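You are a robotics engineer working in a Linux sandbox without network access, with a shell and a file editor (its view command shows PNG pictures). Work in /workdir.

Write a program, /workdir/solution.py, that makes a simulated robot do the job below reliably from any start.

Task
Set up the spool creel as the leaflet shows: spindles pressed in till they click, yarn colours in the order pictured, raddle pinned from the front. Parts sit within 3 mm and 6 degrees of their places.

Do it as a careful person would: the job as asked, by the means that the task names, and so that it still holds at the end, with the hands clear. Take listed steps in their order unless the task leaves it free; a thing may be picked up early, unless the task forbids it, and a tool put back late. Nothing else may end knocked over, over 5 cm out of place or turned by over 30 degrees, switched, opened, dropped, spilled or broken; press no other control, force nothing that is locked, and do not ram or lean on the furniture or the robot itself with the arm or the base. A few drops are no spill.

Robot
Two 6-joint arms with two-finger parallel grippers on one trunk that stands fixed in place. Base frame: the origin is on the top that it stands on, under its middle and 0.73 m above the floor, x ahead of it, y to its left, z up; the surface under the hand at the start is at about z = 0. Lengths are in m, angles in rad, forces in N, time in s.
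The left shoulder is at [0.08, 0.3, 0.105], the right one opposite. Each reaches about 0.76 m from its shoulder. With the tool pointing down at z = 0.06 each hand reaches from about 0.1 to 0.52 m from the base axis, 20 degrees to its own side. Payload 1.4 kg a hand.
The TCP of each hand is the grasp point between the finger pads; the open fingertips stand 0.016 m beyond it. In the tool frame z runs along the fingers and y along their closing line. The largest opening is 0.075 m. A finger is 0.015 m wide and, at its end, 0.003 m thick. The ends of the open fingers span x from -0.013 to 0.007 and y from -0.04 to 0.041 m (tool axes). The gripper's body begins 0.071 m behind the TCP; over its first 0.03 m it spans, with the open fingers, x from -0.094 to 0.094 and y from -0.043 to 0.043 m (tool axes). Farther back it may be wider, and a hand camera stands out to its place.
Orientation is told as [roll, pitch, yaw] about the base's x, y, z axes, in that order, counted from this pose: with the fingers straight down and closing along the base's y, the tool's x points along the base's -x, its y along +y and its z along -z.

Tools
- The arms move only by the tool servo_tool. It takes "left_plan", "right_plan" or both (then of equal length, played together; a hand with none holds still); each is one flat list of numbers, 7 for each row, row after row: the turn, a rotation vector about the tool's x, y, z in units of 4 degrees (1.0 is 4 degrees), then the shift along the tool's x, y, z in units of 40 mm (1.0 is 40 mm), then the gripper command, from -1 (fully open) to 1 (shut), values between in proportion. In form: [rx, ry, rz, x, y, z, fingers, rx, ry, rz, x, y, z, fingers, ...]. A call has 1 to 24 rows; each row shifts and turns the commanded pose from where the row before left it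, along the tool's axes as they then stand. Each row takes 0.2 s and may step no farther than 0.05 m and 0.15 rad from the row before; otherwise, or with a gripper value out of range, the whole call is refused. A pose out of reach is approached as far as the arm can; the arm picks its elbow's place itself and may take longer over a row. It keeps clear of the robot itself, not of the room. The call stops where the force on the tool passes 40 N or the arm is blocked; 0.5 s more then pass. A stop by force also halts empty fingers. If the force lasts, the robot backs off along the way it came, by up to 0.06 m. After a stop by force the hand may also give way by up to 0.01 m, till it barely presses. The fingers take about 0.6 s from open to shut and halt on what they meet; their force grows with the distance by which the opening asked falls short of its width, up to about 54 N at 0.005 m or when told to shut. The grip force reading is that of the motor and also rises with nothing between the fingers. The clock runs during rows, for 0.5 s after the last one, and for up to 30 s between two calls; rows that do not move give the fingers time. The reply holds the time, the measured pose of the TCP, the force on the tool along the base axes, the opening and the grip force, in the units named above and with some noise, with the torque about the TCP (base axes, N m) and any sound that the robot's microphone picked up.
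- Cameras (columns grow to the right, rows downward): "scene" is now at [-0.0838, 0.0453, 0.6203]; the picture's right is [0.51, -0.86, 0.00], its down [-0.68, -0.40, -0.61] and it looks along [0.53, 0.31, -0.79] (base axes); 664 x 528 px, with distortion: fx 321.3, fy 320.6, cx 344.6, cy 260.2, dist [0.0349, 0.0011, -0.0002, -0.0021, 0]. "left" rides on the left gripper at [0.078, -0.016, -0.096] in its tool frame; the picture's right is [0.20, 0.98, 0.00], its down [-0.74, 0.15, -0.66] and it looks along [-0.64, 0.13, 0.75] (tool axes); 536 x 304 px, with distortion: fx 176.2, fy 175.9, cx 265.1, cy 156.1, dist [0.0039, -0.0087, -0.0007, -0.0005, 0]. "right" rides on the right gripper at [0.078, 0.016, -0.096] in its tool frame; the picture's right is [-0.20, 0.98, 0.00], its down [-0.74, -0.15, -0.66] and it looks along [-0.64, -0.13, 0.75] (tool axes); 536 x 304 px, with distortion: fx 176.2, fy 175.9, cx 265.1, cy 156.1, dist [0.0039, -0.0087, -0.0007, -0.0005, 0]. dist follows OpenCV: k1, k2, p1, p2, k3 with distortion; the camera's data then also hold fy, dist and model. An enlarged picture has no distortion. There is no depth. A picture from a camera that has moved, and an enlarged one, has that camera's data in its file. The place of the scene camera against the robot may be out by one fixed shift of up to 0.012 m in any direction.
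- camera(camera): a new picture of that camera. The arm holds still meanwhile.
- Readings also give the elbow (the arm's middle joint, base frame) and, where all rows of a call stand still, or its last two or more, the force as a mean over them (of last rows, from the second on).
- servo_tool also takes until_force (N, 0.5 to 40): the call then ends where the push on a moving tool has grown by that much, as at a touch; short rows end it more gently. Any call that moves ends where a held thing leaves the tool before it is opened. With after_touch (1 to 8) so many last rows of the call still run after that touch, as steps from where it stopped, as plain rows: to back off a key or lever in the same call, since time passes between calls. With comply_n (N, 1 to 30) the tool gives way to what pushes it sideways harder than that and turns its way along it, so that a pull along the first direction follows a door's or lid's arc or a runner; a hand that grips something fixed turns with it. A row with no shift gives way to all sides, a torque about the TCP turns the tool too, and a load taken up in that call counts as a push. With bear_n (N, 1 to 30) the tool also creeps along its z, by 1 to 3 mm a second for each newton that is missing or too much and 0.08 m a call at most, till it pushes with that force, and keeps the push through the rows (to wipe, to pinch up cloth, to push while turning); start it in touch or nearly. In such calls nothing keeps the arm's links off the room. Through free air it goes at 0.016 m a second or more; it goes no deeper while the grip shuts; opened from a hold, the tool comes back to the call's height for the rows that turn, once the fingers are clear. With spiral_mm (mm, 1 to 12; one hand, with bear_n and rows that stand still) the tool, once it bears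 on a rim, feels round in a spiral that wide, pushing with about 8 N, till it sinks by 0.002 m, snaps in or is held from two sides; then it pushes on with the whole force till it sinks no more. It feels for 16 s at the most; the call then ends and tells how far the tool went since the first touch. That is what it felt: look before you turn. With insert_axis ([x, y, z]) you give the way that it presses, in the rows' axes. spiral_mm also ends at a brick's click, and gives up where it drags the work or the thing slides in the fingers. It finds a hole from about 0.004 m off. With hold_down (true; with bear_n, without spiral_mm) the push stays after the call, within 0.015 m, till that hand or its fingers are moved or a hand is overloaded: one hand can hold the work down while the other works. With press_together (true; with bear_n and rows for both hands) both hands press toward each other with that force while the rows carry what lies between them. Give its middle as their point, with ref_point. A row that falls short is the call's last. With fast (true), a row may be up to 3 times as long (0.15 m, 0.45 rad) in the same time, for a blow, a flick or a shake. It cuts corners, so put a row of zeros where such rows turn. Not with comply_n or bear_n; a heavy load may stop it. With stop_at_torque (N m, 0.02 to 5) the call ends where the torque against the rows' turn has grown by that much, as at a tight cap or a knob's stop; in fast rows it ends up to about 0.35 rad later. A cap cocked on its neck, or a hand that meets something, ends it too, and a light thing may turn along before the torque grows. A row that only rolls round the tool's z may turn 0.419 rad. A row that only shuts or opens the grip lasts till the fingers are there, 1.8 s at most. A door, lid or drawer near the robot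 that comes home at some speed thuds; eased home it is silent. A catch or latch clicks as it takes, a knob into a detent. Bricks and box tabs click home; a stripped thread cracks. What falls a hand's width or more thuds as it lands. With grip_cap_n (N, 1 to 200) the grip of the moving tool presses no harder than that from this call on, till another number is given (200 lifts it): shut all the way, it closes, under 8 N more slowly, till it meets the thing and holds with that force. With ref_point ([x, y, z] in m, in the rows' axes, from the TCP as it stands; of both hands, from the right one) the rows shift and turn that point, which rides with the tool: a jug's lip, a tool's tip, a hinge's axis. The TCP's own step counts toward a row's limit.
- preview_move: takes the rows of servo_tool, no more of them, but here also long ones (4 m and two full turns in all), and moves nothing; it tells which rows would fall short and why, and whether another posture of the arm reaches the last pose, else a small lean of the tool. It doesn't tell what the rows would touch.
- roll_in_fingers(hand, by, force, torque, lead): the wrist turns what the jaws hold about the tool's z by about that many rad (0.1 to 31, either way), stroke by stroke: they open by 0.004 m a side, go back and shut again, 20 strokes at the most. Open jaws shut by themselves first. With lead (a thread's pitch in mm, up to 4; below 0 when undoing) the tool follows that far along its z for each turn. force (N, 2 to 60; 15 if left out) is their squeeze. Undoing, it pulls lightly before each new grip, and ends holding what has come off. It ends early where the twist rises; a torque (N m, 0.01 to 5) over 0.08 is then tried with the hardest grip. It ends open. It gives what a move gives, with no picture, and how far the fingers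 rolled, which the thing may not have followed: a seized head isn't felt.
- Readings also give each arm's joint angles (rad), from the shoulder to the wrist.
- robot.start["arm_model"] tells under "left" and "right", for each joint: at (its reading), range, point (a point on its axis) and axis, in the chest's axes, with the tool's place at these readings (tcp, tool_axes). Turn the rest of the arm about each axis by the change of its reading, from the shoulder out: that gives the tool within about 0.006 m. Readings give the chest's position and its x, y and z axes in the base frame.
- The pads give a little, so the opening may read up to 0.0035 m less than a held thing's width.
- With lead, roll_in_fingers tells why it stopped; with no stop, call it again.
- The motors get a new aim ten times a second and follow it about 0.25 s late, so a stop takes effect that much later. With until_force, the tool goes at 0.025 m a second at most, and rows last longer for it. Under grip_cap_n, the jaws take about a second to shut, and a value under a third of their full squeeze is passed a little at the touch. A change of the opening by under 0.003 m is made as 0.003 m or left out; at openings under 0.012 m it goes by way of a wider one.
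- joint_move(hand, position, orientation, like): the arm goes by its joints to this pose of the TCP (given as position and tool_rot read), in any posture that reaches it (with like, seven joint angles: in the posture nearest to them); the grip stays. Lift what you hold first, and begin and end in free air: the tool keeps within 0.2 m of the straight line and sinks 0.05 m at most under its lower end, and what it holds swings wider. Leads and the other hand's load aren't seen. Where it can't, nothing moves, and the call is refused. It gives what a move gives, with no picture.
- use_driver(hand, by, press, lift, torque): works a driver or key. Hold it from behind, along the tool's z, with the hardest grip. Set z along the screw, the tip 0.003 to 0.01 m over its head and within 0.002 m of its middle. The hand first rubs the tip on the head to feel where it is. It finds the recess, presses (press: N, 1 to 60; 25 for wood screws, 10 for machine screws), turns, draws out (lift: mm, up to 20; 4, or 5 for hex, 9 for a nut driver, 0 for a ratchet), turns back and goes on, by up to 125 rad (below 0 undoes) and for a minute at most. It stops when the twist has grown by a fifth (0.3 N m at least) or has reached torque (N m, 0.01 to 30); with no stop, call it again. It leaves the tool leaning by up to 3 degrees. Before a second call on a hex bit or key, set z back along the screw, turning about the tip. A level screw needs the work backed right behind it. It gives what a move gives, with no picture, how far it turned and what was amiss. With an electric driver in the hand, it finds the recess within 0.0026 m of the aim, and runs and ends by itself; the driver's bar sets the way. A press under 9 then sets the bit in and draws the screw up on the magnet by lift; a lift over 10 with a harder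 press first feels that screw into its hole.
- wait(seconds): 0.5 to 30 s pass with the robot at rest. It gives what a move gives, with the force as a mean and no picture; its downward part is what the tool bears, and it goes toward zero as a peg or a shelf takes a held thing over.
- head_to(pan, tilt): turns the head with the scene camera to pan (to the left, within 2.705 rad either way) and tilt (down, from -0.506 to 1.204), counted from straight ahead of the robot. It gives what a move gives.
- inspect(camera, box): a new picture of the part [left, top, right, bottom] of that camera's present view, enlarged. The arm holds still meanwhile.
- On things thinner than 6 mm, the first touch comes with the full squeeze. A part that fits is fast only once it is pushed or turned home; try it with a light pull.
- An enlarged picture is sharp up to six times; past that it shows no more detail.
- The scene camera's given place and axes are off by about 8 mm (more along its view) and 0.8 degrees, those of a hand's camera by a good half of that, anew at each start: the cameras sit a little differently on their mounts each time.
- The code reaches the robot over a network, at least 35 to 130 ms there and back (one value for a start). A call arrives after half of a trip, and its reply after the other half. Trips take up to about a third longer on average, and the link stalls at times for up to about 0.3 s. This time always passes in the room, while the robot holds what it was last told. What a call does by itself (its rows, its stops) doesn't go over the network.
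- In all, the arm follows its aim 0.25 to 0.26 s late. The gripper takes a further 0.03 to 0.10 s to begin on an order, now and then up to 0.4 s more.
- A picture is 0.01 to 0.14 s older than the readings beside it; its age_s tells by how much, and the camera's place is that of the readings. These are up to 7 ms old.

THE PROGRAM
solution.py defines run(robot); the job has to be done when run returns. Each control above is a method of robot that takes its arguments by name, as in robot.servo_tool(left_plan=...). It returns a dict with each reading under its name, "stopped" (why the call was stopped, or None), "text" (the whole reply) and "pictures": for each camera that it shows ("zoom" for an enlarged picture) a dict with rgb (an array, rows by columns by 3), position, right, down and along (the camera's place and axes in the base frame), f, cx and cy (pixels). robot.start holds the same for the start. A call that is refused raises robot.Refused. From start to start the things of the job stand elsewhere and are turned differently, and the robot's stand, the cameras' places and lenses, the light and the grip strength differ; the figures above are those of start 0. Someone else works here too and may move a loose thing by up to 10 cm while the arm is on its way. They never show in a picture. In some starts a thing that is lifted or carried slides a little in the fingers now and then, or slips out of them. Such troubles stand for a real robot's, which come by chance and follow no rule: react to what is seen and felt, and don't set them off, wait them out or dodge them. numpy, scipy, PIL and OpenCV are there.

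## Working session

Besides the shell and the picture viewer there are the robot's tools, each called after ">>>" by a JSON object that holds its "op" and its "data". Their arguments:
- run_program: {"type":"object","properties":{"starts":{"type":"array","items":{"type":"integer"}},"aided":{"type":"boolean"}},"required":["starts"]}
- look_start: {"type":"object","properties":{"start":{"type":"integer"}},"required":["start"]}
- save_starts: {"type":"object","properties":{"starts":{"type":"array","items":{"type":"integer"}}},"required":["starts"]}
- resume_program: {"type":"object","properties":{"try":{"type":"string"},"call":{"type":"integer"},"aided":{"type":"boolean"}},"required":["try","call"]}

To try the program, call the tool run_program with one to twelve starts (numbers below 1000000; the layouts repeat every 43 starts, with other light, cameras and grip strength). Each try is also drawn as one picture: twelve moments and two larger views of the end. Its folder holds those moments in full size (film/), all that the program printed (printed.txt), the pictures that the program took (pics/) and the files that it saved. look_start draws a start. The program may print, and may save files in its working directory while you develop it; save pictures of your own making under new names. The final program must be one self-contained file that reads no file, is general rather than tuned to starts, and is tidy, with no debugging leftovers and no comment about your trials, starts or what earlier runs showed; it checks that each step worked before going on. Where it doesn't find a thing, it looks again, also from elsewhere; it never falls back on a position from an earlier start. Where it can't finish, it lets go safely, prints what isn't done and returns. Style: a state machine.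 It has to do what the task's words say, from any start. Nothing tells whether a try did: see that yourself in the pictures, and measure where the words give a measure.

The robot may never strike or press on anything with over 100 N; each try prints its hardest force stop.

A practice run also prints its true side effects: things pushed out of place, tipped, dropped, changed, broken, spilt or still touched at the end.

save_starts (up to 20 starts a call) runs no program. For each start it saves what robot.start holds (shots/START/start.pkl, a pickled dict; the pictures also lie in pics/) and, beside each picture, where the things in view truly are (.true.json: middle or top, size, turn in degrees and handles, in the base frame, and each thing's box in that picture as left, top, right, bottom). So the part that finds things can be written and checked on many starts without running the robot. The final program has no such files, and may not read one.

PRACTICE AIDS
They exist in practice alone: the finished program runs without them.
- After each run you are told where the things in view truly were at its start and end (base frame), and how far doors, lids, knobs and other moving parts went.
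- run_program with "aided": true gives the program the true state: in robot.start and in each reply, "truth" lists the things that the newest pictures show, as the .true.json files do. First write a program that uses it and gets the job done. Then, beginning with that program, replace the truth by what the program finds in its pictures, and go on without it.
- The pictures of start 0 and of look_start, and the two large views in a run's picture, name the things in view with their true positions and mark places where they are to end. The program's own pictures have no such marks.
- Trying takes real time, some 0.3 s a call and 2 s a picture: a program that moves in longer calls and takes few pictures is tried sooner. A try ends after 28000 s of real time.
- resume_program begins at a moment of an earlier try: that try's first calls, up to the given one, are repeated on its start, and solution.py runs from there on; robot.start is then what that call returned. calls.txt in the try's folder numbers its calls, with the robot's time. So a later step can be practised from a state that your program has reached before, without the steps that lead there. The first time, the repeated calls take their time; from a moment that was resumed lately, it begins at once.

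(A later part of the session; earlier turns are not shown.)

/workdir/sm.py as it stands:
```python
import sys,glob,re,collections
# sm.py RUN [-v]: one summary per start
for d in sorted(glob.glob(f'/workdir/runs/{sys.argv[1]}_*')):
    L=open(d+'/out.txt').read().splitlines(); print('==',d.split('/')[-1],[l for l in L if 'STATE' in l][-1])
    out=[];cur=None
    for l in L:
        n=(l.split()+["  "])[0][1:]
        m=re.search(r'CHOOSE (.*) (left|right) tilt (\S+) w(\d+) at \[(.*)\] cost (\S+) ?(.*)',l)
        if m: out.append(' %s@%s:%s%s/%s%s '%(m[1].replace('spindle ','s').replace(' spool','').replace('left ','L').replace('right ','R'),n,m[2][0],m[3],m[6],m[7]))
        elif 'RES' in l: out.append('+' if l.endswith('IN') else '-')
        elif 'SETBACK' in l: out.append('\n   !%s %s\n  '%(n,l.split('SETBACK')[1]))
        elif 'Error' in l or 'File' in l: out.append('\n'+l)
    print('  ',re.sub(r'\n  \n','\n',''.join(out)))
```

>>> {"op": "run_program", "data": {"starts": [1,7,9,13,22,25,39,40]}}

```text
start 1: the program ran to its end; ended at 1035 s after 752 calls; force stops 0; side effects: none; picture: runs/042_start1/film.png
truly, at the start (base frame, m): blue warp spool middle [0.269, 0.616, 0.034], turned -89.0 degrees; orange warp spool middle [0.051, 0.518, 0.034], turned 61.0 degrees; cream warp spool middle [0.372, 0.621, 0.034], turned -70.0 degrees; green warp spool middle [0.042, 0.651, 0.034], turned -163.0 degrees; yellow warp spool middle [0.155, 0.558, 0.034], turned -98.0 degrees; red warp spool middle [0.321, 0.522, 0.034], turned 85.0 degrees; forked post middle [0.126, 0.035, 0.043], turned -140.0 degrees; forked post middle [0.252, -0.169, 0.043], turned 3.0 degrees; raddle middle [0.385, 0.35, 0.025], turned -91.0 degrees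; locking pin middle [0.196, -0.043, 0.028], turned -90.0 degrees; locking pin middle [0.196, -0.097, 0.028], turned -90.0 degrees; spool spindle middle [0.313, 0.08, 0.057], turned -90.0 degrees; spool spindle middle [0.313, 0.01, 0.057], turned -90.0 degrees; spool spindle middle [0.313, -0.06, 0.057], turned -90.0 degrees; spool spindle middle [0.383, 0.08, 0.057], turned -90.0 degrees; spool spindle middle [0.383, 0.01, 0.057], turned -90.0 degrees
truly, at the end (base frame, m): blue warp spool middle [0.316, 0.436, 0.07], turned -133.0 degrees; cream warp spool middle [0.317, 0.336, 0.07], turned -69.0 degrees; green warp spool middle [0.259, 0.285, 0.07], turned 122.0 degrees; yellow warp spool middle [0.317, 0.235, 0.07], turned 173.0 degrees; red warp spool middle [0.321, 0.522, 0.034], turned 85.0 degrees; forked post middle [0.126, 0.035, 0.043], turned -140.0 degrees; forked post middle [0.252, -0.169, 0.043], turned 3.0 degrees; raddle middle [0.385, 0.35, 0.025], turned -91.0 degrees; locking pin middle [0.196, -0.043, 0.028], turned -90.0 degrees; locking pin middle [0.196, -0.097, 0.028], turned -90.0 degrees; spool spindle middle [0.258, 0.285, 0.063], turned -15.0 degrees; spool spindle middle [0.316, 0.435, 0.063], turned -45.0 degrees; spool spindle middle [0.258, 0.385, 0.063], turned -60.0 degrees; spool spindle middle [0.258, 0.185, 0.063], turned -75.0 degrees; purple warp spool middle [0.183, 0.63, 0.034], turned -90.0 degrees
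Setback in 'search': no part for the orange spool is to be found
Setback in 'reach': there is no room for the fingers at the red spool
Setback in 'plan': no grasp gets a part to the red spool
Setback in 'plan': no grasp gets a part to the red spool
Setback in 'plan': no grasp gets a part to the red spool
Setback in 'plan': no grasp gets a part to the red spool
Setback in 'search': no part for the orange spool is to be found
Not done: orange spool, red spool, left post, right post, raddle, left pin, right pin

start 7: the program ran to its end; ended at 1362 s after 1229 calls; force stops 0; side effects: sc pin0 is still touched; picture: runs/042_start7/film.png
truly, at the start (base frame, m): blue warp spool middle [0.344, 0.68, 0.034], turned -91.0 degrees; orange warp spool middle [0.182, 0.586, 0.034], turned -25.0 degrees; cream warp spool middle [0.423, 0.704, 0.034], turned -125.0 degrees; green warp spool middle [0.185, 0.785, 0.034], turned -74.0 degrees; yellow warp spool middle [0.308, 0.578, 0.034], turned -180.0 degrees; red warp spool middle [0.371, 0.602, 0.034], turned -86.0 degrees; forked post middle [0.148, -0.029, 0.043], turned 52.0 degrees; raddle middle [0.458, 0.36, 0.027], turned -90.0 degrees; locking pin middle [0.246, 0.007, 0.028], turned -90.0 degrees; locking pin middle [0.246, -0.047, 0.028], turned -90.0 degrees; spool spindle middle [0.363, 0.13, 0.057], turned -90.0 degrees; spool spindle middle [0.363, 0.06, 0.057], turned -90.0 degrees; spool spindle middle [0.363, -0.01, 0.057], turned -90.0 degrees; spool spindle middle [0.433, 0.13, 0.057], turned -90.0 degrees; spool spindle middle [0.433, 0.06, 0.057], turned -90.0 degrees; spool spindle middle [0.433, -0.01, 0.057], turned -90.0 degrees
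truly, at the end (base frame, m): blue warp spool middle [0.378, 0.485, 0.07], turned -124.0 degrees; orange warp spool middle [0.318, 0.437, 0.07], turned -73.0 degrees; cream warp spool middle [0.375, 0.384, 0.07], turned -158.0 degrees; green warp spool middle [0.314, 0.338, 0.07], turned -153.0 degrees; yellow warp spool middle [0.369, 0.285, 0.07], turned 132.0 degrees; red warp spool middle [0.309, 0.238, 0.07], turned -134.0 degrees; forked post middle [0.248, 0.231, 0.051], turned -93.0 degrees; raddle middle [0.254, 0.366, 0.085], turned -93.0 degrees; locking pin middle [0.193, 0.499, 0.081], turned -90.0 degrees; locking pin middle [0.253, 0.5, 0.081], turned -103.0 degrees; spool spindle middle [0.37, 0.285, 0.063], turned -78.0 degrees; spool spindle middle [0.319, 0.437, 0.063], turned -18.0 degrees; spool spindle middle [0.379, 0.485, 0.063], turned -48.0 degrees; spool spindle middle [0.375, 0.385, 0.063], turned -62.0 degrees; spool spindle middle [0.31, 0.238, 0.063], turned -62.0 degrees; creel base middle [0.316, 0.362, 0.012], turned -93.0 degrees
Setback in 'grasp': the blue spool is not where it was
Setback in 'release': the raddle is not home
Setback in 'release': the raddle is not home
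Setback in 'release': the pin is not home
Setback in 'insert': the pin doesn't go home
Setback in 'insert': the pin doesn't go home
Setback in 'insert': the pin doesn't go home
Setback in 'set_down': there is no place to put the pin down
Setback in 'insert': the pin doesn't go home
Setback in 'release': the pin is not home
Setback in 'insert': the pin doesn't go home
Setback in 'release': the pin is not home
Setback in 'grasp': the pin is not where it was
Setback in 'insert': the base is not where it was
Setback in 'insert': the base is not where it was
Setback in 'set_down': there is no place to put the pin down
Setback in 'insert': the base is not where it was
Setback in 'insert': the base is not where it was
Setback in 'give_up': there is no place to put the pin down
Not done: left pin, right pin

start 9: the program ran to its end; ended at 997 s after 891 calls; force stops 0; side effects: sc pin0 is still touched; picture: runs/042_start9/film.png
truly, at the start (base frame, m): blue warp spool middle [0.322, 0.078, 0.034], turned -79.0 degrees; orange warp spool middle [0.103, -0.07, 0.034], turned -110.0 degrees; cream warp spool middle [0.48, 0.005, 0.034], turned -64.0 degrees; green warp spool middle [0.159, 0.05, 0.034], turned -88.0 degrees; yellow warp spool middle [0.329, -0.022, 0.034], turned -85.0 degrees; red warp spool middle [0.396, -0.01, 0.034], turned -91.0 degrees; forked post middle [0.152, -0.169, 0.043], turned -20.0 degrees; forked post middle [0.148, -0.426, 0.043], turned 131.0 degrees; raddle middle [0.431, -0.24, 0.025], turned -94.0 degrees; locking pin middle [0.246, -0.593, 0.028], turned -90.0 degrees; locking pin middle [0.246, -0.647, 0.028], turned -90.0 degrees; spool spindle middle [0.363, -0.47, 0.057], turned -90.0 degrees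; spool spindle middle [0.363, -0.54, 0.057], turned -90.0 degrees; spool spindle middle [0.363, -0.61, 0.057], turned -90.0 degrees; spool spindle middle [0.433, -0.47, 0.057], turned -90.0 degrees; spool spindle middle [0.433, -0.54, 0.057], turned -90.0 degrees
truly, at the end (base frame, m): blue warp spool middle [0.367, -0.114, 0.07], turned -96.0 degrees; orange warp spool middle [0.309, -0.164, 0.07], turned -141.0 degrees; cream warp spool middle [0.366, -0.215, 0.07], turned -83.0 degrees; green warp spool middle [0.308, -0.265, 0.07], turned -150.0 degrees; yellow warp spool middle [0.366, -0.315, 0.07], turned -116.0 degrees; red warp spool middle [0.308, -0.365, 0.07], turned -138.0 degrees; forked post middle [0.247, -0.105, 0.051], turned 90.0 degrees; forked post middle [0.247, -0.375, 0.051], turned 90.0 degrees; raddle middle [0.247, -0.24, 0.085], turned -90.0 degrees; locking pin middle [0.192, -0.379, 0.078], turned -90.0 degrees; locking pin middle [0.246, -0.647, 0.028], turned -90.0 degrees; spool spindle middle [0.367, -0.215, 0.063], turned -18.0 degrees; spool spindle middle [0.309, -0.265, 0.063], turned -45.0 degrees; spool spindle middle [0.367, -0.115, 0.063], turned -45.0 degrees; spool spindle middle [0.309, -0.165, 0.063], turned -15.0 degrees; creel base middle [0.309, -0.24, 0.012], turned -90.0 degrees
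Setback in 'release': the pin is not home
Setback in 'insert': the pin doesn't go home
Setback in 'insert': the base is not where it was
Setback in 'insert': the base is not where it was
Setback in 'set_down': there is no place to put the pin down
Setback in 'insert': the base is not where it was
Setback in 'insert': the base is not where it was
Setback in 'set_down': there is no place to put the pin down
Setback in 'insert': the base is not where it was
Setback in 'insert': the base is not where it was
Setback in 'give_up': there is no place to put the pin down
Not done: left pin, right pin

start 13: the program ran to its end; ended at 1366 s after 1122 calls; force stops 0; side effects: sc pin1 is still touched; picture: runs/042_start13/film.png
truly, at the start (base frame, m): blue warp spool middle [0.33, 0.278, 0.034], turned -102.0 degrees; orange warp spool middle [0.115, 0.159, 0.034], turned -90.0 degrees; cream warp spool middle [0.503, 0.288, 0.034], turned -123.0 degrees; green warp spool middle [0.204, 0.386, 0.034], turned 161.0 degrees; yellow warp spool middle [0.186, 0.192, 0.034], turned -99.0 degrees; red warp spool middle [0.361, 0.18, 0.034], turned -102.0 degrees; forked post middle [0.131, -0.208, 0.043], turned 168.0 degrees; forked post middle [0.118, -0.056, 0.043], turned -23.0 degrees; raddle middle [0.497, -0.027, 0.025], turned -87.0 degrees; locking pin middle [0.246, -0.393, 0.028], turned -90.0 degrees; locking pin middle [0.246, -0.447, 0.028], turned -90.0 degrees; spool spindle middle [0.363, -0.27, 0.057], turned -90.0 degrees; spool spindle middle [0.363, -0.34, 0.057], turned -90.0 degrees; spool spindle middle [0.363, -0.41, 0.057], turned -90.0 degrees; spool spindle middle [0.433, -0.27, 0.057], turned -90.0 degrees; spool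 spindle middle [0.433, -0.34, 0.057], turned -90.0 degrees
truly, at the end (base frame, m): blue warp spool middle [0.37, 0.087, 0.07], turned -112.0 degrees; orange warp spool middle [0.316, 0.031, 0.07], turned -100.0 degrees; cream warp spool middle [0.378, -0.012, 0.07], turned -163.0 degrees; green warp spool middle [0.325, -0.068, 0.07], turned 31.0 degrees; yellow warp spool middle [0.387, -0.113, 0.07], turned -140.0 degrees; red warp spool middle [0.333, -0.168, 0.07], turned -128.0 degrees; forked post middle [0.273, -0.183, 0.051], turned -85.0 degrees; forked post middle [0.249, 0.085, 0.051], turned 95.0 degrees; raddle middle [0.261, -0.049, 0.085], turned -85.0 degrees; locking pin middle [0.246, -0.393, 0.028], turned -90.0 degrees; locking pin middle [0.191, -0.178, 0.091], turned -78.0 degrees; spool spindle middle [0.387, -0.113, 0.063], turned -55.0 degrees; spool spindle middle [0.316, 0.032, 0.063], turned -10.0 degrees; spool spindle middle [0.378, -0.013, 0.063], turned -40.0 degrees; spool spindle middle [0.325, -0.068, 0.063], turned -40.0 degrees; spool spindle middle [0.334, -0.168, 0.063], turned -40.0 degrees
Setback in 'release': the raddle is not home
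Setback in 'insert': the pin doesn't go home
Setback in 'release': the pin is not home
Setback in 'insert': the base is not where it was
Setback in 'insert': the base is not where it was
Setback in 'insert': the base is not where it was
Setback in 'set_down': there is no place to put the pin down
Setback in 'insert': the base is not where it was
Setback in 'insert': the base is not where it was
Setback in 'set_down': there is no place to put the pin down
Setback in 'insert': the base is not where it was
Setback in 'insert': the base is not where it was
Setback in 'give_up': there is no place to put the pin down
Not done: left pin, right pin

start 22: the program ran to its end; ended at 1112 s after 1001 calls; force stops 0; side effects: none; picture: runs/042_start22/film.png
truly, at the start (base frame, m): blue warp spool middle [0.312, 0.674, 0.034], turned -97.0 degrees; orange warp spool middle [0.104, 0.508, 0.034], turned -55.0 degrees; cream warp spool middle [0.409, 0.722, 0.034], turned -64.0 degrees; green warp spool middle [0.136, 0.684, 0.034], turned -76.0 degrees; yellow warp spool middle [0.315, 0.588, 0.034], turned -76.0 degrees; red warp spool middle [0.409, 0.572, 0.034], turned -95.0 degrees; forked post middle [0.362, -0.103, 0.043], turned 1.0 degrees; forked post middle [0.314, 0.015, 0.043], turned -51.0 degrees; raddle middle [0.458, 0.36, 0.027], turned -90.0 degrees; locking pin middle [0.246, 0.007, 0.028], turned -90.0 degrees; locking pin middle [0.246, -0.047, 0.028], turned -90.0 degrees; spool spindle middle [0.363, 0.13, 0.057], turned -90.0 degrees; spool spindle middle [0.363, 0.06, 0.057], turned -90.0 degrees; spool spindle middle [0.363, -0.01, 0.057], turned -90.0 degrees; spool spindle middle [0.433, 0.13, 0.057], turned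 -90.0 degrees; spool spindle middle [0.433, 0.06, 0.057], turned -90.0 degrees
truly, at the end (base frame, m): blue warp spool middle [0.333, 0.49, 0.07], turned 178.0 degrees; orange warp spool middle [0.281, 0.434, 0.07], turned -109.0 degrees; cream warp spool middle [0.344, 0.39, 0.07], turned -103.0 degrees; green warp spool middle [0.291, 0.335, 0.07], turned -130.0 degrees; yellow warp spool middle [0.355, 0.29, 0.07], turned -120.0 degrees; red warp spool middle [0.302, 0.235, 0.07], turned 166.0 degrees; forked post middle [0.242, 0.218, 0.051], turned 96.0 degrees; forked post middle [0.481, 0.359, 0.019], turned -7.0 degrees; raddle middle [0.36, 0.328, 0.084], turned 178.0 degrees; locking pin middle [0.258, 0.481, 0.03], turned -107.0 degrees; locking pin middle [0.481, 0.329, 0.024], turned -66.0 degrees; spool spindle middle [0.343, 0.39, 0.063], turned -55.0 degrees; spool spindle middle [0.28, 0.434, 0.063], turned 7.0 degrees; spool spindle middle [0.333, 0.49, 0.063], turned -38.0 degrees; spool spindle middle [0.354, 0.291, 0.063], turned -69.0 degrees; spool spindle middle [0.291, 0.334, 0.063], turned 7.0 degrees
Setback in 'release': the raddle is not home
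Setback in 'release': the raddle is not home
Setback in 'release': the pin is not home
Setback in 'carry': the arm was stopped on its way
Setback in 'recover': the arm was stopped on its way
Setback in 'insert': the base is not where it was
Setback in 'plan': no grasp gets a part to the right pin
Setback in 'plan': no grasp gets a part to the right pin
Setback in 'plan': no grasp gets a part to the right pin
Setback in 'plan': no grasp gets a part to the right pin
Setback in 'plan': no grasp gets a part to the right pin
Setback in 'plan': no grasp gets a part to the right pin
Setback in 'plan': no grasp gets a part to the right pin
Not done: right pin

start 25: the program ran to its end; ended at 39 s after 54 calls; force stops 0; side effects: none; picture: runs/042_start25/film.png
truly, at the start (base frame, m): blue warp spool middle [0.32, 0.425, 0.034], turned -114.0 degrees; orange warp spool middle [0.19, 0.336, 0.034], turned -61.0 degrees; cream warp spool middle [0.389, 0.418, 0.034], turned -87.0 degrees; green warp spool middle [0.159, 0.44, 0.034], turned -64.0 degrees; yellow warp spool middle [0.279, 0.357, 0.034], turned 83.0 degrees; red warp spool middle [0.411, 0.33, 0.034], turned 31.0 degrees; forked post middle [0.277, -0.351, 0.043], turned -66.0 degrees; forked post middle [0.484, -0.196, 0.043], turned 88.0 degrees; raddle middle [0.43, 0.075, 0.025], turned -91.0 degrees; locking pin middle [0.246, -0.243, 0.028], turned -90.0 degrees; locking pin middle [0.246, -0.297, 0.028], turned -90.0 degrees; spool spindle middle [0.363, -0.12, 0.057], turned -90.0 degrees; spool spindle middle [0.363, -0.19, 0.057], turned -90.0 degrees; spool spindle middle [0.363, -0.26, 0.057], turned -90.0 degrees; spool spindle middle [0.433, -0.12, 0.057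], turned -90.0 degrees; spool spindle middle [0.433, -0.19, 0.057], turned -90.0 degrees
truly, at the end (base frame, m): blue warp spool middle [0.32, 0.425, 0.034], turned -114.0 degrees; orange warp spool middle [0.19, 0.336, 0.034], turned -61.0 degrees; cream warp spool middle [0.389, 0.418, 0.034], turned -87.0 degrees; yellow warp spool middle [0.279, 0.357, 0.034], turned 83.0 degrees; red warp spool middle [0.411, 0.33, 0.034], turned 31.0 degrees; forked post middle [0.277, -0.351, 0.043], turned -66.0 degrees; forked post middle [0.484, -0.196, 0.043], turned 88.0 degrees; raddle middle [0.43, 0.075, 0.025], turned -91.0 degrees; locking pin middle [0.246, -0.243, 0.028], turned -90.0 degrees; locking pin middle [0.246, -0.297, 0.028], turned -90.0 degrees; spool spindle middle [0.363, -0.12, 0.057], turned -90.0 degrees; spool spindle middle [0.363, -0.19, 0.057], turned -90.0 degrees; spool spindle middle [0.363, -0.26, 0.057], turned -90.0 degrees; spool spindle middle [0.433, -0.12, 0.057], turned -90.0 degrees; spool spindle middle [0.433, -0.19, 0.057], turned -90.0 degrees; spool spindle middle [0.433, -0.26, 0.057], turned -90.0 degrees
Not done: all of it

start 39: the program ran to its end; ended at 1106 s after 775 calls; force stops 0; side effects: none; picture: runs/042_start39/film.png
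truly, at the start (base frame, m): blue warp spool middle [0.334, 0.691, 0.034], turned -95.0 degrees; orange warp spool middle [0.103, 0.492, 0.034], turned -64.0 degrees; cream warp spool middle [0.447, 0.682, 0.034], turned 175.0 degrees; green warp spool middle [0.129, 0.719, 0.034], turned -115.0 degrees; yellow warp spool middle [0.245, 0.611, 0.034], turned -108.0 degrees; red warp spool middle [0.478, 0.559, 0.034], turned -104.0 degrees; forked post middle [0.387, -0.107, 0.043], turned -24.0 degrees; forked post middle [0.099, 0.428, 0.043], turned -31.0 degrees; raddle middle [0.483, 0.361, 0.025], turned -88.0 degrees; locking pin middle [0.246, 0.007, 0.028], turned -90.0 degrees; locking pin middle [0.246, -0.047, 0.028], turned -90.0 degrees; spool spindle middle [0.363, 0.13, 0.057], turned -90.0 degrees; spool spindle middle [0.363, 0.06, 0.057], turned -90.0 degrees; spool spindle middle [0.363, -0.01, 0.057], turned -90.0 degrees; spool spindle middle [0.433, 0.13, 0.057], turned -90.0 degrees; spool spindle middle [0.433, 0.06, 0.057], turned -90.0 degrees
truly, at the end (base frame, m): blue warp spool middle [0.365, 0.485, 0.07], turned -64.0 degrees; orange warp spool middle [0.103, 0.492, 0.034], turned -64.0 degrees; cream warp spool middle [0.366, 0.385, 0.07], turned 145.0 degrees; green warp spool middle [0.308, 0.335, 0.07], turned 170.0 degrees; yellow warp spool middle [0.366, 0.285, 0.07], turned 146.0 degrees; red warp spool middle [0.307, 0.235, 0.07], turned 165.0 degrees; forked post middle [0.387, -0.107, 0.043], turned -24.0 degrees; forked post middle [0.099, 0.428, 0.043], turned -31.0 degrees; raddle middle [0.483, 0.361, 0.025], turned -88.0 degrees; locking pin middle [0.246, 0.007, 0.028], turned -90.0 degrees; locking pin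 middle [0.246, -0.047, 0.028], turned -90.0 degrees; spool spindle middle [0.366, 0.485, 0.063], turned -31.0 degrees; spool spindle middle [0.366, 0.385, 0.063], turned -45.0 degrees; spool spindle middle [0.308, 0.235, 0.063], turned -91.0 degrees; spool spindle middle [0.308, 0.435, 0.063], turned -46.0 degrees; spool spindle middle [0.308, 0.335, 0.063], turned -30.0 degrees
Setback in 'reach': the blue spool is not where it was
Setback in 'search': no part for the orange spool is to be found
Setback in 'search': no part for the orange spool is to be found
Not done: orange spool, left post, right post, raddle, left pin, right pin

start 40: the program ran to its end; ended at 246 s after 159 calls; force stops 0; side effects: none; picture: runs/042_start40/film.png
truly, at the start (base frame, m): blue warp spool middle [0.275, 0.714, 0.034], turned -56.0 degrees; orange warp spool middle [0.105, 0.528, 0.034], turned -106.0 degrees; cream warp spool middle [0.342, 0.785, 0.034], turned -82.0 degrees; green warp spool middle [0.109, 0.778, 0.034], turned -118.0 degrees; yellow warp spool middle [0.287, 0.64, 0.034], turned -175.0 degrees; red warp spool middle [0.355, 0.669, 0.034], turned -73.0 degrees; forked post middle [0.137, -0.074, 0.043], turned 155.0 degrees; forked post middle [0.484, 0.067, 0.043], turned 179.0 degrees; raddle middle [0.408, 0.41, 0.027], turned -90.0 degrees; locking pin middle [0.196, 0.057, 0.028], turned -90.0 degrees; locking pin middle [0.196, 0.003, 0.028], turned -90.0 degrees; spool spindle middle [0.313, 0.18, 0.057], turned -90.0 degrees; spool spindle middle [0.313, 0.11, 0.057], turned -90.0 degrees; spool spindle middle [0.313, 0.04, 0.057], turned -90.0 degrees; spool spindle middle [0.383, 0.18, 0.057], turned -90.0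 degrees; spool spindle middle [0.383, 0.11, 0.057], turned -90.0 degrees
truly, at the end (base frame, m): blue warp spool middle [0.275, 0.714, 0.034], turned -56.0 degrees; orange warp spool middle [0.105, 0.528, 0.034], turned -106.0 degrees; cream warp spool middle [0.342, 0.785, 0.034], turned -82.0 degrees; yellow warp spool middle [0.287, 0.64, 0.034], turned -175.0 degrees; red warp spool middle [0.355, 0.669, 0.034], turned -73.0 degrees; forked post middle [0.137, -0.074, 0.043], turned 155.0 degrees; forked post middle [0.484, 0.067, 0.043], turned 179.0 degrees; raddle middle [0.408, 0.41, 0.027], turned -90.0 degrees; locking pin middle [0.196, 0.057, 0.028], turned -90.0 degrees; locking pin middle [0.196, 0.003, 0.028], turned -90.0 degrees; spool spindle middle [0.316, 0.535, 0.063], turned -15.0 degrees; spool spindle middle [0.316, 0.435, 0.063], turned -30.0 degrees; spool spindle middle [0.316, 0.335, 0.063], turned -45.0 degrees; spool spindle middle [0.383, 0.18, 0.057], turned -90.0 degrees; spool spindle middle [0.383, 0.11, 0.057], turned -90.0 degrees; spool spindle middle [0.383, 0.04, 0.057], turned -90.0 degrees
Setback in 'plan': no grasp gets a part to the spindle 2
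Setback in 'plan': no grasp gets a part to the spindle 4
Setback in 'plan': no grasp gets a part to the spindle 6
Setback in 'plan': no grasp gets a part to the spindle 2
Setback in 'plan': no grasp gets a part to the spindle 4
Setback in 'plan': no grasp gets a part to the spindle 6
Setback in 'plan': no grasp gets a part to the spindle 2
Setback in 'plan': no grasp gets a part to the spindle 4
Setback in 'plan': no grasp gets a part to the spindle 6
Setback in 'plan': no grasp gets a part to the spindle 2
Setback in 'plan': no grasp gets a part to the spindle 4
Setback in 'plan': no grasp gets a part to the spindle 6
Setback in 'plan': no grasp gets a part to the spindle 2
Setback in 'plan': no grasp gets a part to the spindle 4
Setback in 'plan': no grasp gets a part to the spindle 6
Setback in 'plan': no grasp gets a part to the spindle 2
Setback in 'plan': no grasp gets a part to the spindle 4
Setback in 'plan': no grasp gets a part to the spindle 6
Setback in 'plan': no grasp gets a part to the spindle 2
Setback in 'plan': no grasp gets a part to the spindle 4
Setback in 'plan': no grasp gets a part to the spindle 6
Setback in 'plan': no grasp gets a part to the spindle 2
Setback in 'plan': no grasp gets a part to the spindle 4
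Setback in 'plan': no grasp gets a part to the spindle 6
Setback in 'plan': no grasp gets a part to the spindle 2
Not done: spindle 2, spindle 4, spindle 6, blue spool, cream spool, yellow spool, orange spool, green spool, red spool, left post, right post, raddle, left pin, right pin
```

```bash
cd /workdir; python3 sm.py 042 | cut -c1-420; du -sh runs/042_*/pics | head -3
```

```text
== 042_start1 [752 1035s] STATE report cpu 113 wall 1243 mem 408
    s1@53:l15/1.6 + s3@93:l15/1.2 -+ s5@150:l30/1.2 + s2@188:l15/1.3 + s4@225:l30/1.3 + s6@267:l15/1.2 + blue@320:l45/1.7 + cream@368:l15/1.6 + yellow@417:l30/1.5 +
   !591  search no part for the orange spool is to be found
   green@591:l30/1.6 + red@634:l15/2.2 
   !639  reach there is no room for the fingers at the red spool
   !639  plan no grasp gets a part to the red spool
   !639  plan no grasp gets a part to the red spool
   !639  plan no grasp gets a part to the red spool
   !639  plan no grasp gets a part to the red spool
   !748  search no part for the orange spool is to be found
  
== 042_start13 [1122 1366s] STATE report cpu 139 wall 2360 mem 407
    s1@18:r30/1.6 --+ s3@99:r15/1.2 + s5@137:r45/1.2 + s2@182:r30/1.2 + s4@224:r30/1.2 + s6@266:r30/1.2 + blue@304:r45/1.8 + cream@348:l30/1.9 + yellow@404:l30/1.8 + orange@452:l15/1.7 + green@489:l30/1.8 + red@530:l45/1.9 --+ Lpost@596:l30/1.7 + Rpost@634:r-0/3.2 ----+ raddle@705:r30/3.6 ++
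   !759  release the raddle is not home
   raddle@759:r15/1.5 -++ Lpin@823:r-50/4.8 +
   !862  insert the pin doesn't go home
  +
   !892  release the pin is not home
   Rpin@892:r-50/4.5 +
   !934  insert the base is not where it was
   !965  insert the base is not where it was
   !995  insert the base is not where it was
   !1020  set_down there is no place to put the pin down
   !1028  insert the base is not where it was
   !1058  insert the base is not where it was
   !1083  set_down there is no place to put the pin down
   !1091  insert the base is not where it was
   !1121  insert the base is not where it was
   !1122  give_up there is no place to put the pin down
  
== 042_start22 [1001 1112s] STATE report cpu 120 wall 2003 mem 405
    s1@32:l15/1.2 + s3@71:l15/1.2 + s5@115:l15/1.2 + s2@155:l30/1.3 -+ s4@201:l30/1.4 + s6@240:l15/1.3 + blue@285:l30/2.2 + cream@330:l30/1.7 + yellow@370:l30/1.5 + orange@428:l30/3.9 + green@474:l30/1.6 + red@513:l30/2.0 + Lpost@559:l15/1.4 + Rpost@598:l30/1.7 --+ raddle@677:l15/2.9 -++
   !731  release the raddle is not home
   raddle@731:l15/2.1 ++
   !778  release the raddle is not home
   raddle@778:l30/2.2 ++ Lpin@825:l-60/6.1 +
   !878  release the pin is not home
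   Rpin@878:l-50/4.4 
   !898  carry the arm was stopped on its way
   !900  recover the arm was stopped on its way
   Lpin@900:l70/7.7 
   !925  insert the base is not where it was
  +
   !999  plan no grasp gets a part to the right pin
   !999  plan no grasp gets a part to the right pin
   !999  plan no grasp gets a part to the right pin
   !999  plan no grasp gets a part to the right pin
   !999  plan no grasp gets a part to the right pin
   !999  plan no grasp gets a part to the right pin
   !999  plan no grasp gets a part to the right pin
  
== 042_start25 [54 21s] STATE report cpu 14 wall 94 mem 362
   
== 042_start39 [775 1106s] STATE report cpu 135 wall 1340 mem 381
    s1@40:l45/1.2 + s3@84:l45/1.2 + s5@128:l45/1.2 + s2@172:l45/1.2 + s4@214:l30/1.2 + s6@252:l45/1.4 + blue@294:l30/3.5 
   !301  reach the blue spool is not where it was
   cream@308:l30/1.5 + yellow@356:l45/1.8 +
   !540  search no part for the orange spool is to be found
   green@541:l30/3.9 + red@582:l30/1.8 + blue@620:l15/2.1 +
   !772  search no part for the orange spool is to be found
  
== 042_start40 [159 246s] STATE report cpu 68 wall 424 mem 239
    s1@38:l30/1.2 + s3@76:l45/1.2 + s5@119:l15/1.2 +
   !156  plan no grasp gets a part to the spindle 2
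   !156  plan no grasp gets a part to the spindle 4
   !156  plan no grasp gets a part to the spindle 6
   !156  plan no grasp gets a part to the spindle 2
   !156  plan no grasp gets a part to the spindle 4
   !156  plan no grasp gets a part to the spindle 6
   !156  plan no grasp gets a part to the spindle 2
   !156  plan no grasp gets a part to the spindle 4
   !156  plan no grasp gets a part to the spindle 6
   !156  plan no grasp gets a part to the spindle 2
   !156  plan no grasp gets a part to the spindle 4
   !156  plan no grasp gets a part to the spindle 6
   !156  plan no grasp gets a part to the spindle 2
   !156  plan no grasp gets a part to the spindle 4
   !156  plan no grasp gets a part to the spindle 6
   !156  plan no grasp gets a part to the spindle 2
   !156  plan no grasp gets a part to the spindle 4
   !156  plan no grasp gets a part to the spindle 6
   !156  plan no grasp gets a part to the spindle 2
   !156  plan no grasp gets a part to the spindle 4
   !156  plan no grasp gets a part to the spindle 6
   !156  plan no grasp gets a part to the spindle 2
   !156  plan no grasp gets a part to the spindle 4
   !156  plan no grasp gets a part to the spindle 6
   !156  plan no grasp gets a part to the spindle 2
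  
== 042_start7 [1229 1362s] STATE report cpu 138 wall 2653 mem 434
    s1@53:l15/1.6 + s3@110:l15/1.2 + s5@154:l15/1.2 -+ s2@203:l30/1.2 + s4@244:l30/1.2 + s6@288:l30/1.2 + blue@324:l45/2.1 
   !336  grasp the blue spool is not where it was
   cream@344:l30/2.0 + yellow@386:l30/1.7 + orange@426:l30/1.5 + green@463:l30/3.5 + red@506:l30/1.7 + blue@545:l30/2.0 + Lpost@584:l-0/1.5 + Rpost@630:l-15/2.9 + raddle@668:l-0/2.7 ++
   !722  release the raddle is not home
   raddle@722:l15/2.0 ++
   !766  release the raddle is not home
   raddle@766:l15/2.0 -++ Lpin@820:l-60/5.9 +
   !870  release the pin is not home
   Rpin@870:l-50/4.6 +
   !904  insert the pin doesn't go home
  +
   !933  insert the pin doesn't go home
  -+
   !967  insert the pin doesn't go home
   !971  set_down there is no place to put the pin down
  -+
   !1002  insert the pin doesn't go home
  +
   !1028  release the pin is not home
   Lpin@1028:l-50/4.6 +
   !1069  insert the pin doesn't go home
  +
   !1097  release the pin is not home
   Lpin@1097:l-40/4.7 
   !1111  grasp the pin is not where it was
   Lpin@1118:l80/6.5 
   !1156  insert the base is not where it was
   !1182  insert the base is not where it was
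   !1204  set_down there is no place to put the pin down
   !1211  insert the base is not where it was
   !1228  insert the base is not where it was
   !1229  give_up there is no place to put the pin down
  
== 042_start9 [891 997s] STATE report cpu 109 wall 1692 mem 425
    s1@32:r15/1.2 + s3@74:r15/1.2 + s5@110:r15/1.2 + s2@157:r30/1.2 + s4@206:r30/1.6 + s6@241:r15/1.2 + blue@276:r30/1.7 + cream@317:r30/1.7 -+ yellow@373:r30/1.7 + orange@418:r30/1.6 + green@455:r30/1.6 + red@496:r30/1.6 + Lpost@533:r-0/1.6 + Rpost@582:r-0/2.7 --+ raddle@645:r15/3.7 ++ Lpin@698:r-50/4.7 +
   !741  release the pin is not home
   Rpin@741:r-60/5.7 +
   !782  insert the pin doesn't go home
   !789  insert the base is not where it was
   !808  insert the base is not where it was
   !823  set_down there is no place to put the pin down
   !830  insert the base is not where it was
   !849  insert the base is not where it was
   !864  set_down there is no place to put the pin down
   !871  insert the base is not where it was
   !890  insert the base is not where it was
   !891  give_up there is no place to put the pin down
  
100M	runs/042_start1/pics
145M	runs/042_start13/pics
121M	runs/042_start22/pics
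```

```bash
cd /workdir; cut -c1-200 runs/042_start25/out.txt | grep -v sweep | head -30; echo; grep -E "FOUND|found|leaflet" runs/042_start40/out.txt | cut -c1-150 | head -60; cat sh.py; ls runs/042_start25 runs/042_start25/pics | head -30
```

```text
[0 0s] STATE survey cpu 1 wall 0 mem 124
[18 21s]    found? base 0.34 [312.   9.  12.] yaw -0  
[30 21s]    found? base 0.38 [ 638. -212.   12.] yaw -2  
[42 21s]    found? base 0.51 [ 32. 514.  12.] yaw -1  
[54 21s]    found? base 0.37 [  42. -191.   12.] yaw -0  
[54 21s] STATE give_up cpu 14 wall 94 mem 362
[54 21s] STATE finish cpu 14 wall 94 mem 362
[54 21s] STATE report cpu 14 wall 94 mem 362

[18 22s] FOUND base 0.87 [263. 421.  12.] yaw 0  
[18 22s] FOUND leaflet 0.78 [544. 506. 125.] yaw 3  
[18 22s] FOUND post holder 0.84 [198. 162.   9.] yaw 0  
[18 22s] FOUND pin block 0.89 [206.  39.  20.] yaw 0  
[18 22s] FOUND spindle rack 0.77 [319. 119.   9.] yaw -0  
[18 22s]    found? spindle rack 0.59 [389. 119.   9.] yaw 0  
[18 22s]    found? post 0.10 [198. 198.  45.] yaw -1  in post holder
[18 22s] FOUND post 0.86 [491.  76.  43.] yaw 90  
[18 22s] FOUND post 0.76 [143. -65.  43.] yaw 65  
[18 22s] FOUND spindle 0.85 [319. 120.  57.] yaw -0  in spindle rack
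[18 22s] FOUND spindle 0.78 [319.  50.  57.] yaw -0  in spindle rack
[18 22s] FOUND spindle 0.65 [318. 190.  57.] yaw -0  in spindle rack
[18 22s] FOUND spindle 0.65 [456. 440.   9.] yaw -95 lying 
[18 22s] FOUND pin 0.75 [201.  66.  27.] yaw -179 lying in pin block
[18 22s] FOUND pin 0.72 [201.  12.  27.] yaw -180 lying in pin block
[18 22s] FOUND raddle 0.77 [416. 422.  26.] yaw 0  
[18 22s] FOUND raddle rests 0.67 [414. 421.   9.] yaw 1  
[18 22s] FOUND blue spool 0.85 [279. 724.  34.] yaw 0  
[18 22s] FOUND purple spool 0.82 [187. 740.  34.] yaw 0  
[18 22s] FOUND pink spool 0.80 [277. 815.  34.] yaw 0  
[18 22s] FOUND red spool 0.77 [359. 679.  34.] yaw 0  
[18 22s] FOUND cream spool 0.75 [346. 795.  34.] yaw 0  
[18 22s] FOUND yellow spool 0.72 [291. 649.  34.] yaw 0  
[18 22s]    found? spool 0.00 [300. 666.  22.] yaw -120 lying 
[18 22s] leaflet ['blue', 'orange', 'cream', 'green', 'yellow', 'red'] [0.79 1.23 0.78 0.65 0.61 0.48]
[18 22s]    pic 3 s f1025 r14 leaflet 0.80/260 holder 0.83/260 block 0.95/182 rack 0.84/210 post 0.87/260 post 0.76/247 raddle 0.78/260 rests 0.67/138
[22 63s]    pic 4 l f152 r51 base 0.99/129 leaflet 0.66/260 post 0.94/260 spindle 0.62/7 raddle 0.83/260 rests 0.77/139 spool 0.92/137 spool 0.66/27 |
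[24 66s]    pic 5 l f152 r15 leaflet 0.74/202 post 0.82/260 | [ 1.1  2.5 -2.6 -0.3  0.  -0.5]
[26 71s]    pic 6 l f152 r8 base 0.95/108 leaflet 0.68/260 raddle 0.72/260 rests 0.79/133 spool 0.67/84 spool 0.81/97 spool 0.86/153 spool 0.77/119 sp
[32 76s]    pic 7 l f304 r24 leaflet 0.90/29 spool 0.64/153 spool 0.76/153 spool 0.77/114 spool 0.38/123 spool 0.66/124 spool 0.28/148 | [ 9.  -3.9 -1
[32 76s]    found? spindle 0.00 [319. 190.  57.] yaw -0  in spindle rack
[32 76s]    found? spindle 0.48 [-92. 870.   9.] yaw -84 lying 
[32 76s] FOUND green spool 0.79 [114. 792.  34.] yaw 0  
[32 76s]    found? spool 0.00 [111. 805.  22.] yaw 99 lying 
[38 82s]    found? spindle 0.00 [319. 190.  57.] yaw -0  in spindle rack
[38 82s] FOUND spindle 0.71 [  99. 1144.    9.] yaw -81 lying 
[38 82s]    found? spindle 0.61 [ -65. 1043.    9.] yaw -11 lying 
[38 82s]    found? cream spool 0.51 [ 194. 1034.   22.] yaw -3 lying 
[43 99s]    pic 9 l f152 r13 spindle 0.75/138 base 0.98/129 leaflet 0.78/260 holder 0.99/22 block 0.83/130 rack 0.79/215 rests 0.71/69 | [ 1.2  0.7 -1
[46 101s]    pic 10 l f152 r8 spindle 0.85/138 base 0.86/122 leaflet 0.80/212 holder 0.94/21 block 0.81/78 rack 0.81/213 rests 0.70/69 | [ 0.3  0.1 -0
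[50 104s]    pic 11 l f152 r8 spindle 0.87/135 base 0.97/104 leaflet 0.82/179 holder 0.89/13 block 0.56/32 rack 0.83/213 rests 0.73/69 | [-0.2 -0.1  0
[54 108s]    pic 12 l f152 r8 spindle 0.76/84 base 0.97/104 leaflet 0.81/206 block 0.81/43 rack 0.84/218 rests 0.74/69 | [-0.3 -0.1 -0.   0.   0.1 -0.
[81 144s]    pic 17 l f152 r10 spindle 0.80/138 base 0.72/78 leaflet 0.69/260 block 0.79/111 rack 0.83/204 rests 0.76/56 | [ 0.1  0.9 -0.9  0.3 -0.2 -
[85 147s]    pic 18 l f152 r8 spindle 0.80/139 base 0.66/68 leaflet 0.72/250 block 0.82/61 rack 0.83/202 rests 0.85/49 | [ 0.1  0.5 -0.   0.   0.   0.
[89 150s]    pic 19 l f152 r8 spindle 0.84/137 base 0.65/48 leaflet 0.73/218 block 0.57/34 rack 0.81/201 rests 0.81/23 | [-0.8 -0.5  0.3 -0.1  0.  -0.
[92 152s]    pic 20 l f152 r8 spindle 0.82/137 base 0.69/48 leaflet 0.72/221 block 0.56/32 rack 0.83/201 rests 0.82/25 | [ 0.1 -0.2  0.  -0.  -0.  -0.
[96 156s]    pic 21 l f152 r8 spindle 0.82/93 base 0.60/50 leaflet 0.72/240 block 0.68/14 rack 0.83/208 rests 0.76/40 | [-0.   0.3 -0.1 -0.   0.1  0. 
[124 194s]    pic 26 l f152 r11 spindle 0.82/139 leaflet 0.92/13 block 0.90/95 rack 0.83/176 | [ 0.6 -0.1 -0.6  0.3 -0.3 -0.6] [ 0.3 -0.2  0.   0.   0
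import sys,glob,cv2,numpy as np
from tools import sheet
# sh.py RUN cols scale n1 n2 ...   (fit pictures)
d=sorted(glob.glob(f'/workdir/runs/{sys.argv[1]}*'))[-1] if sys.argv[1]!='-' else sorted(glob.glob('/workdir/runs/*'))[-1]
sheet([cv2.imread(f'{d}/fit{int(k):03d}.jpg')[:,:,::-1] for k in sys.argv[4:]],int(sys.argv[2]),'/workdir/view/a.png',float(sys.argv[3]))
runs/042_start25:
calls.txt
film
film.png
out.txt
pics
printed.txt
solution.py

runs/042_start25/pics:
000_left.json
000_left.png
000_right.json
000_right.png
000_scene.json
000_scene.png
012_zoom.json
012_zoom.png
013_zoom.json
013_zoom.png
014_zoom.json
014_zoom.png
015_zoom.json
015_zoom.png
016_zoom.json
016_zoom.png
017_zoom.json
017_zoom.png
018_zoom.json
018_zoom.png
```

View /workdir/runs/042_start25/film.png

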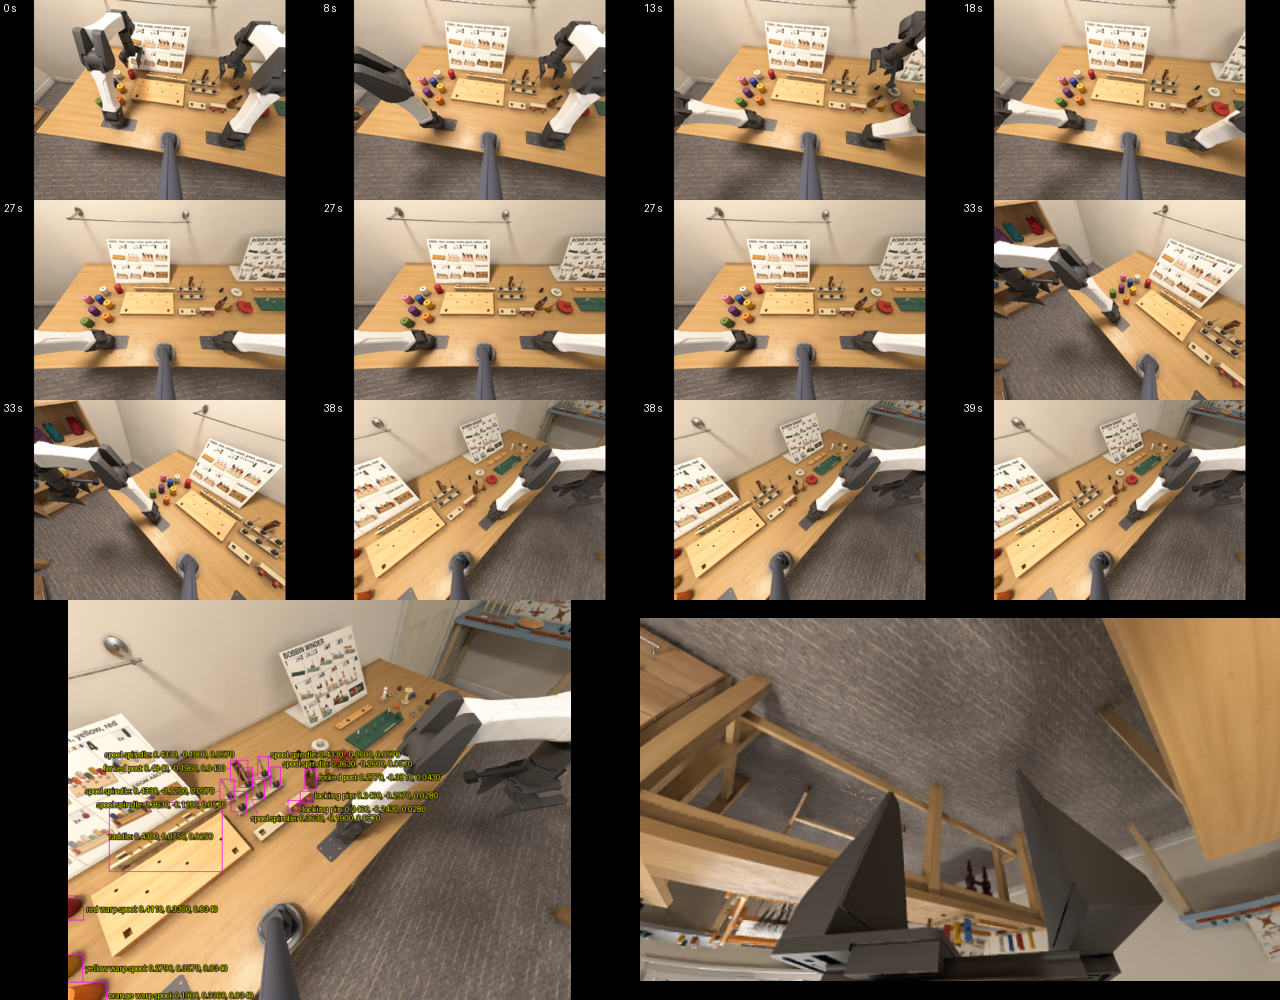

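```bash
cd /workdir; cat t_survey.py; cat stub.py; ls -d runs/*/pics | tr '\n' ' '; cat runs/042_start25/pics/012_zoom.json | head -c 900; head -c 600 runs/042_start25/calls.txt
```

```text
import sys,os
os.chdir('/tmp'); exec(open('/workdir/solution.py').read()); exec(open('/workdir/stub.py').read())
def note(*a): print(*a) if a[0] in('FOUND','   found?','leaflet') and '-v' in sys.argv else None
class R: pass
ims=[]
for s in [int(a) for a in sys.argv[1:] if a[0]!='-']:
    r=R(); r.start=pickle.load(open(f'/workdir/shots/{s}/start.pkl','rb')); w=Workshop(r)
    rgb,f,c,eye,qs=pickle.load(open(f'/workdir/runs/039_start{s}/mosaic.pkl','rb'))
    for a,q in zip(w.arms,qs): a.q=q
    w.head.mosaic=lambda n: View(rgb,f,c,eye); t0=time.time(); w.find_board(); B,T=true_things(s)
    print(s,'%.0fs'%(time.time()-t0),w.colours,dict(collections.Counter(t.kind.name for t in w.room.things)),'unseen',len(w.unseen))
    M=B@inverse(w.board.pose)
    print('   ',' '.join('%.1f'%min([norm(apply(M,t.middle)-u.middle)*1000 for u in T if u.kind is t.kind]+[99]) for t in w.room.things))
    h=(w.room.clutter.distances==0).sum(-1)[::-1,::-1]; im=cv2.cvtColor(cv2.resize(np.uint8(h*10),None,fx=3,fy=3,interpolation=0),cv2.COLOR_GRAY2BGR)
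    px=lambda p:tuple(int(v) for v in (np.array(h.shape)*3-(p-w.room.clutter.origin)[:2]*300)[::-1])
    for t in w.room.things: cv2.circle(im,px(t.middle),3,(0,255,0),-1)
    for p in w.unseen: cv2.circle(im,px(p),1,(0,0,255),-1)
    ims.append(im)
cv2.imwrite('/workdir/view/a.png',np.hstack(ims))
import json,pickle
def truth(s):
    T={}
    for c in ['scene','left','right']:
        for t in json.load(open(f'/workdir/shots/{s%43}/pics/000_{c}.true.json'))['things']: T[(t['name'],tuple(t['centre']))]=t
    return list(T.values())
def true_things(s):
    T=truth(s); s%=43
    pin=[t['centre'] for t in T if t['name']=='locking pin']
    bx=pin[0][0]+0.062; by=round((pin[0][1]+0.353-0.01)/0.05)*0.05+0.01 if len(pin)==2 or s!=99 else 0
    B=flat_pose(bx,by)
    out=[Thing(k,B@flat_pose(x,y)) for k,x,y in [(BOARD,0,0),(RACK,.055,-.3),(RACK,.125,-.3),(HOLDER,-.065,-.2575),(BLOCK,-.0575,-.38),(RESTS,.15,0)]]
    out+=[Thing(SPINDLE,B@flat_pose(x,y,0,0.004)) for x in (.055,.125) for y in (-.23,-.3,-.37)]
    out+=[Thing(PIN,B@pose((-0.0368,y,0.028),turn(EY*-92*DEG))) for y in (-.353,-.407)]
    for t in T:
        c=np.array(t['centre'])
        if 'warp' in t['name']: out.append(Thing(SPOOL,flat_pose(c[0],c[1]))); out[-1].colour=t['name'].split()[0]
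        if 'raddle' in t['name']: out.append(Thing(RADDLE,flat_pose(c[0],c[1],(t['yaw']+90)*DEG,c[2]-0.025)))
        if 'post' in t['name'] and t['tilt']==0: out.append(Thing(POST,flat_pose(c[0],c[1],(t['yaw']+90)*DEG)))
    return B,out
runs/042_start1/pics runs/042_start13/pics runs/042_start22/pics runs/042_start25/pics runs/042_start39/pics runs/042_start40/pics runs/042_start7/pics runs/042_start9/pics {"position": [-0.082, 0.0119, 0.6101], "right": [0.1499, -0.9887, 0.0], "down": [-0.8502, -0.1289, -0.5104], "along": [0.5047, 0.0765, -0.8599], "f": 283.1, "cx": 339.0, "cy": 258.0, "age_s": 0.038}1 2.2 s servo_tool
2 7.5 s servo_tool
3 8.9 s servo_tool
4 10.6 s servo_tool
5 12.8 s servo_tool
6 18.2 s servo_tool
7 19.5 s servo_tool
8 21.3 s servo_tool
9 21.4 s inspect
10 21.5 s inspect
11 21.6 s inspect
12 21.8 s inspect
13 21.9 s inspect
14 22.0 s inspect
15 22.2 s inspect
16 22.3 s inspect
17 22.4 s inspect
18 22.6 s inspect
19 26.6 s head_to
20 26.6 s camera
21 26.7 s inspect
22 26.8 s inspect
23 26.9 s inspect
24 27.1 s inspect
25 27.2 s inspect
26 27.4 s inspect
27 27.5 s inspect
28 27.6 s inspect
29 27.8 s inspect
30 27.9 s inspect
31 32.7 s head_to
32 32.7 s camera
33 32.8 s insp
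```

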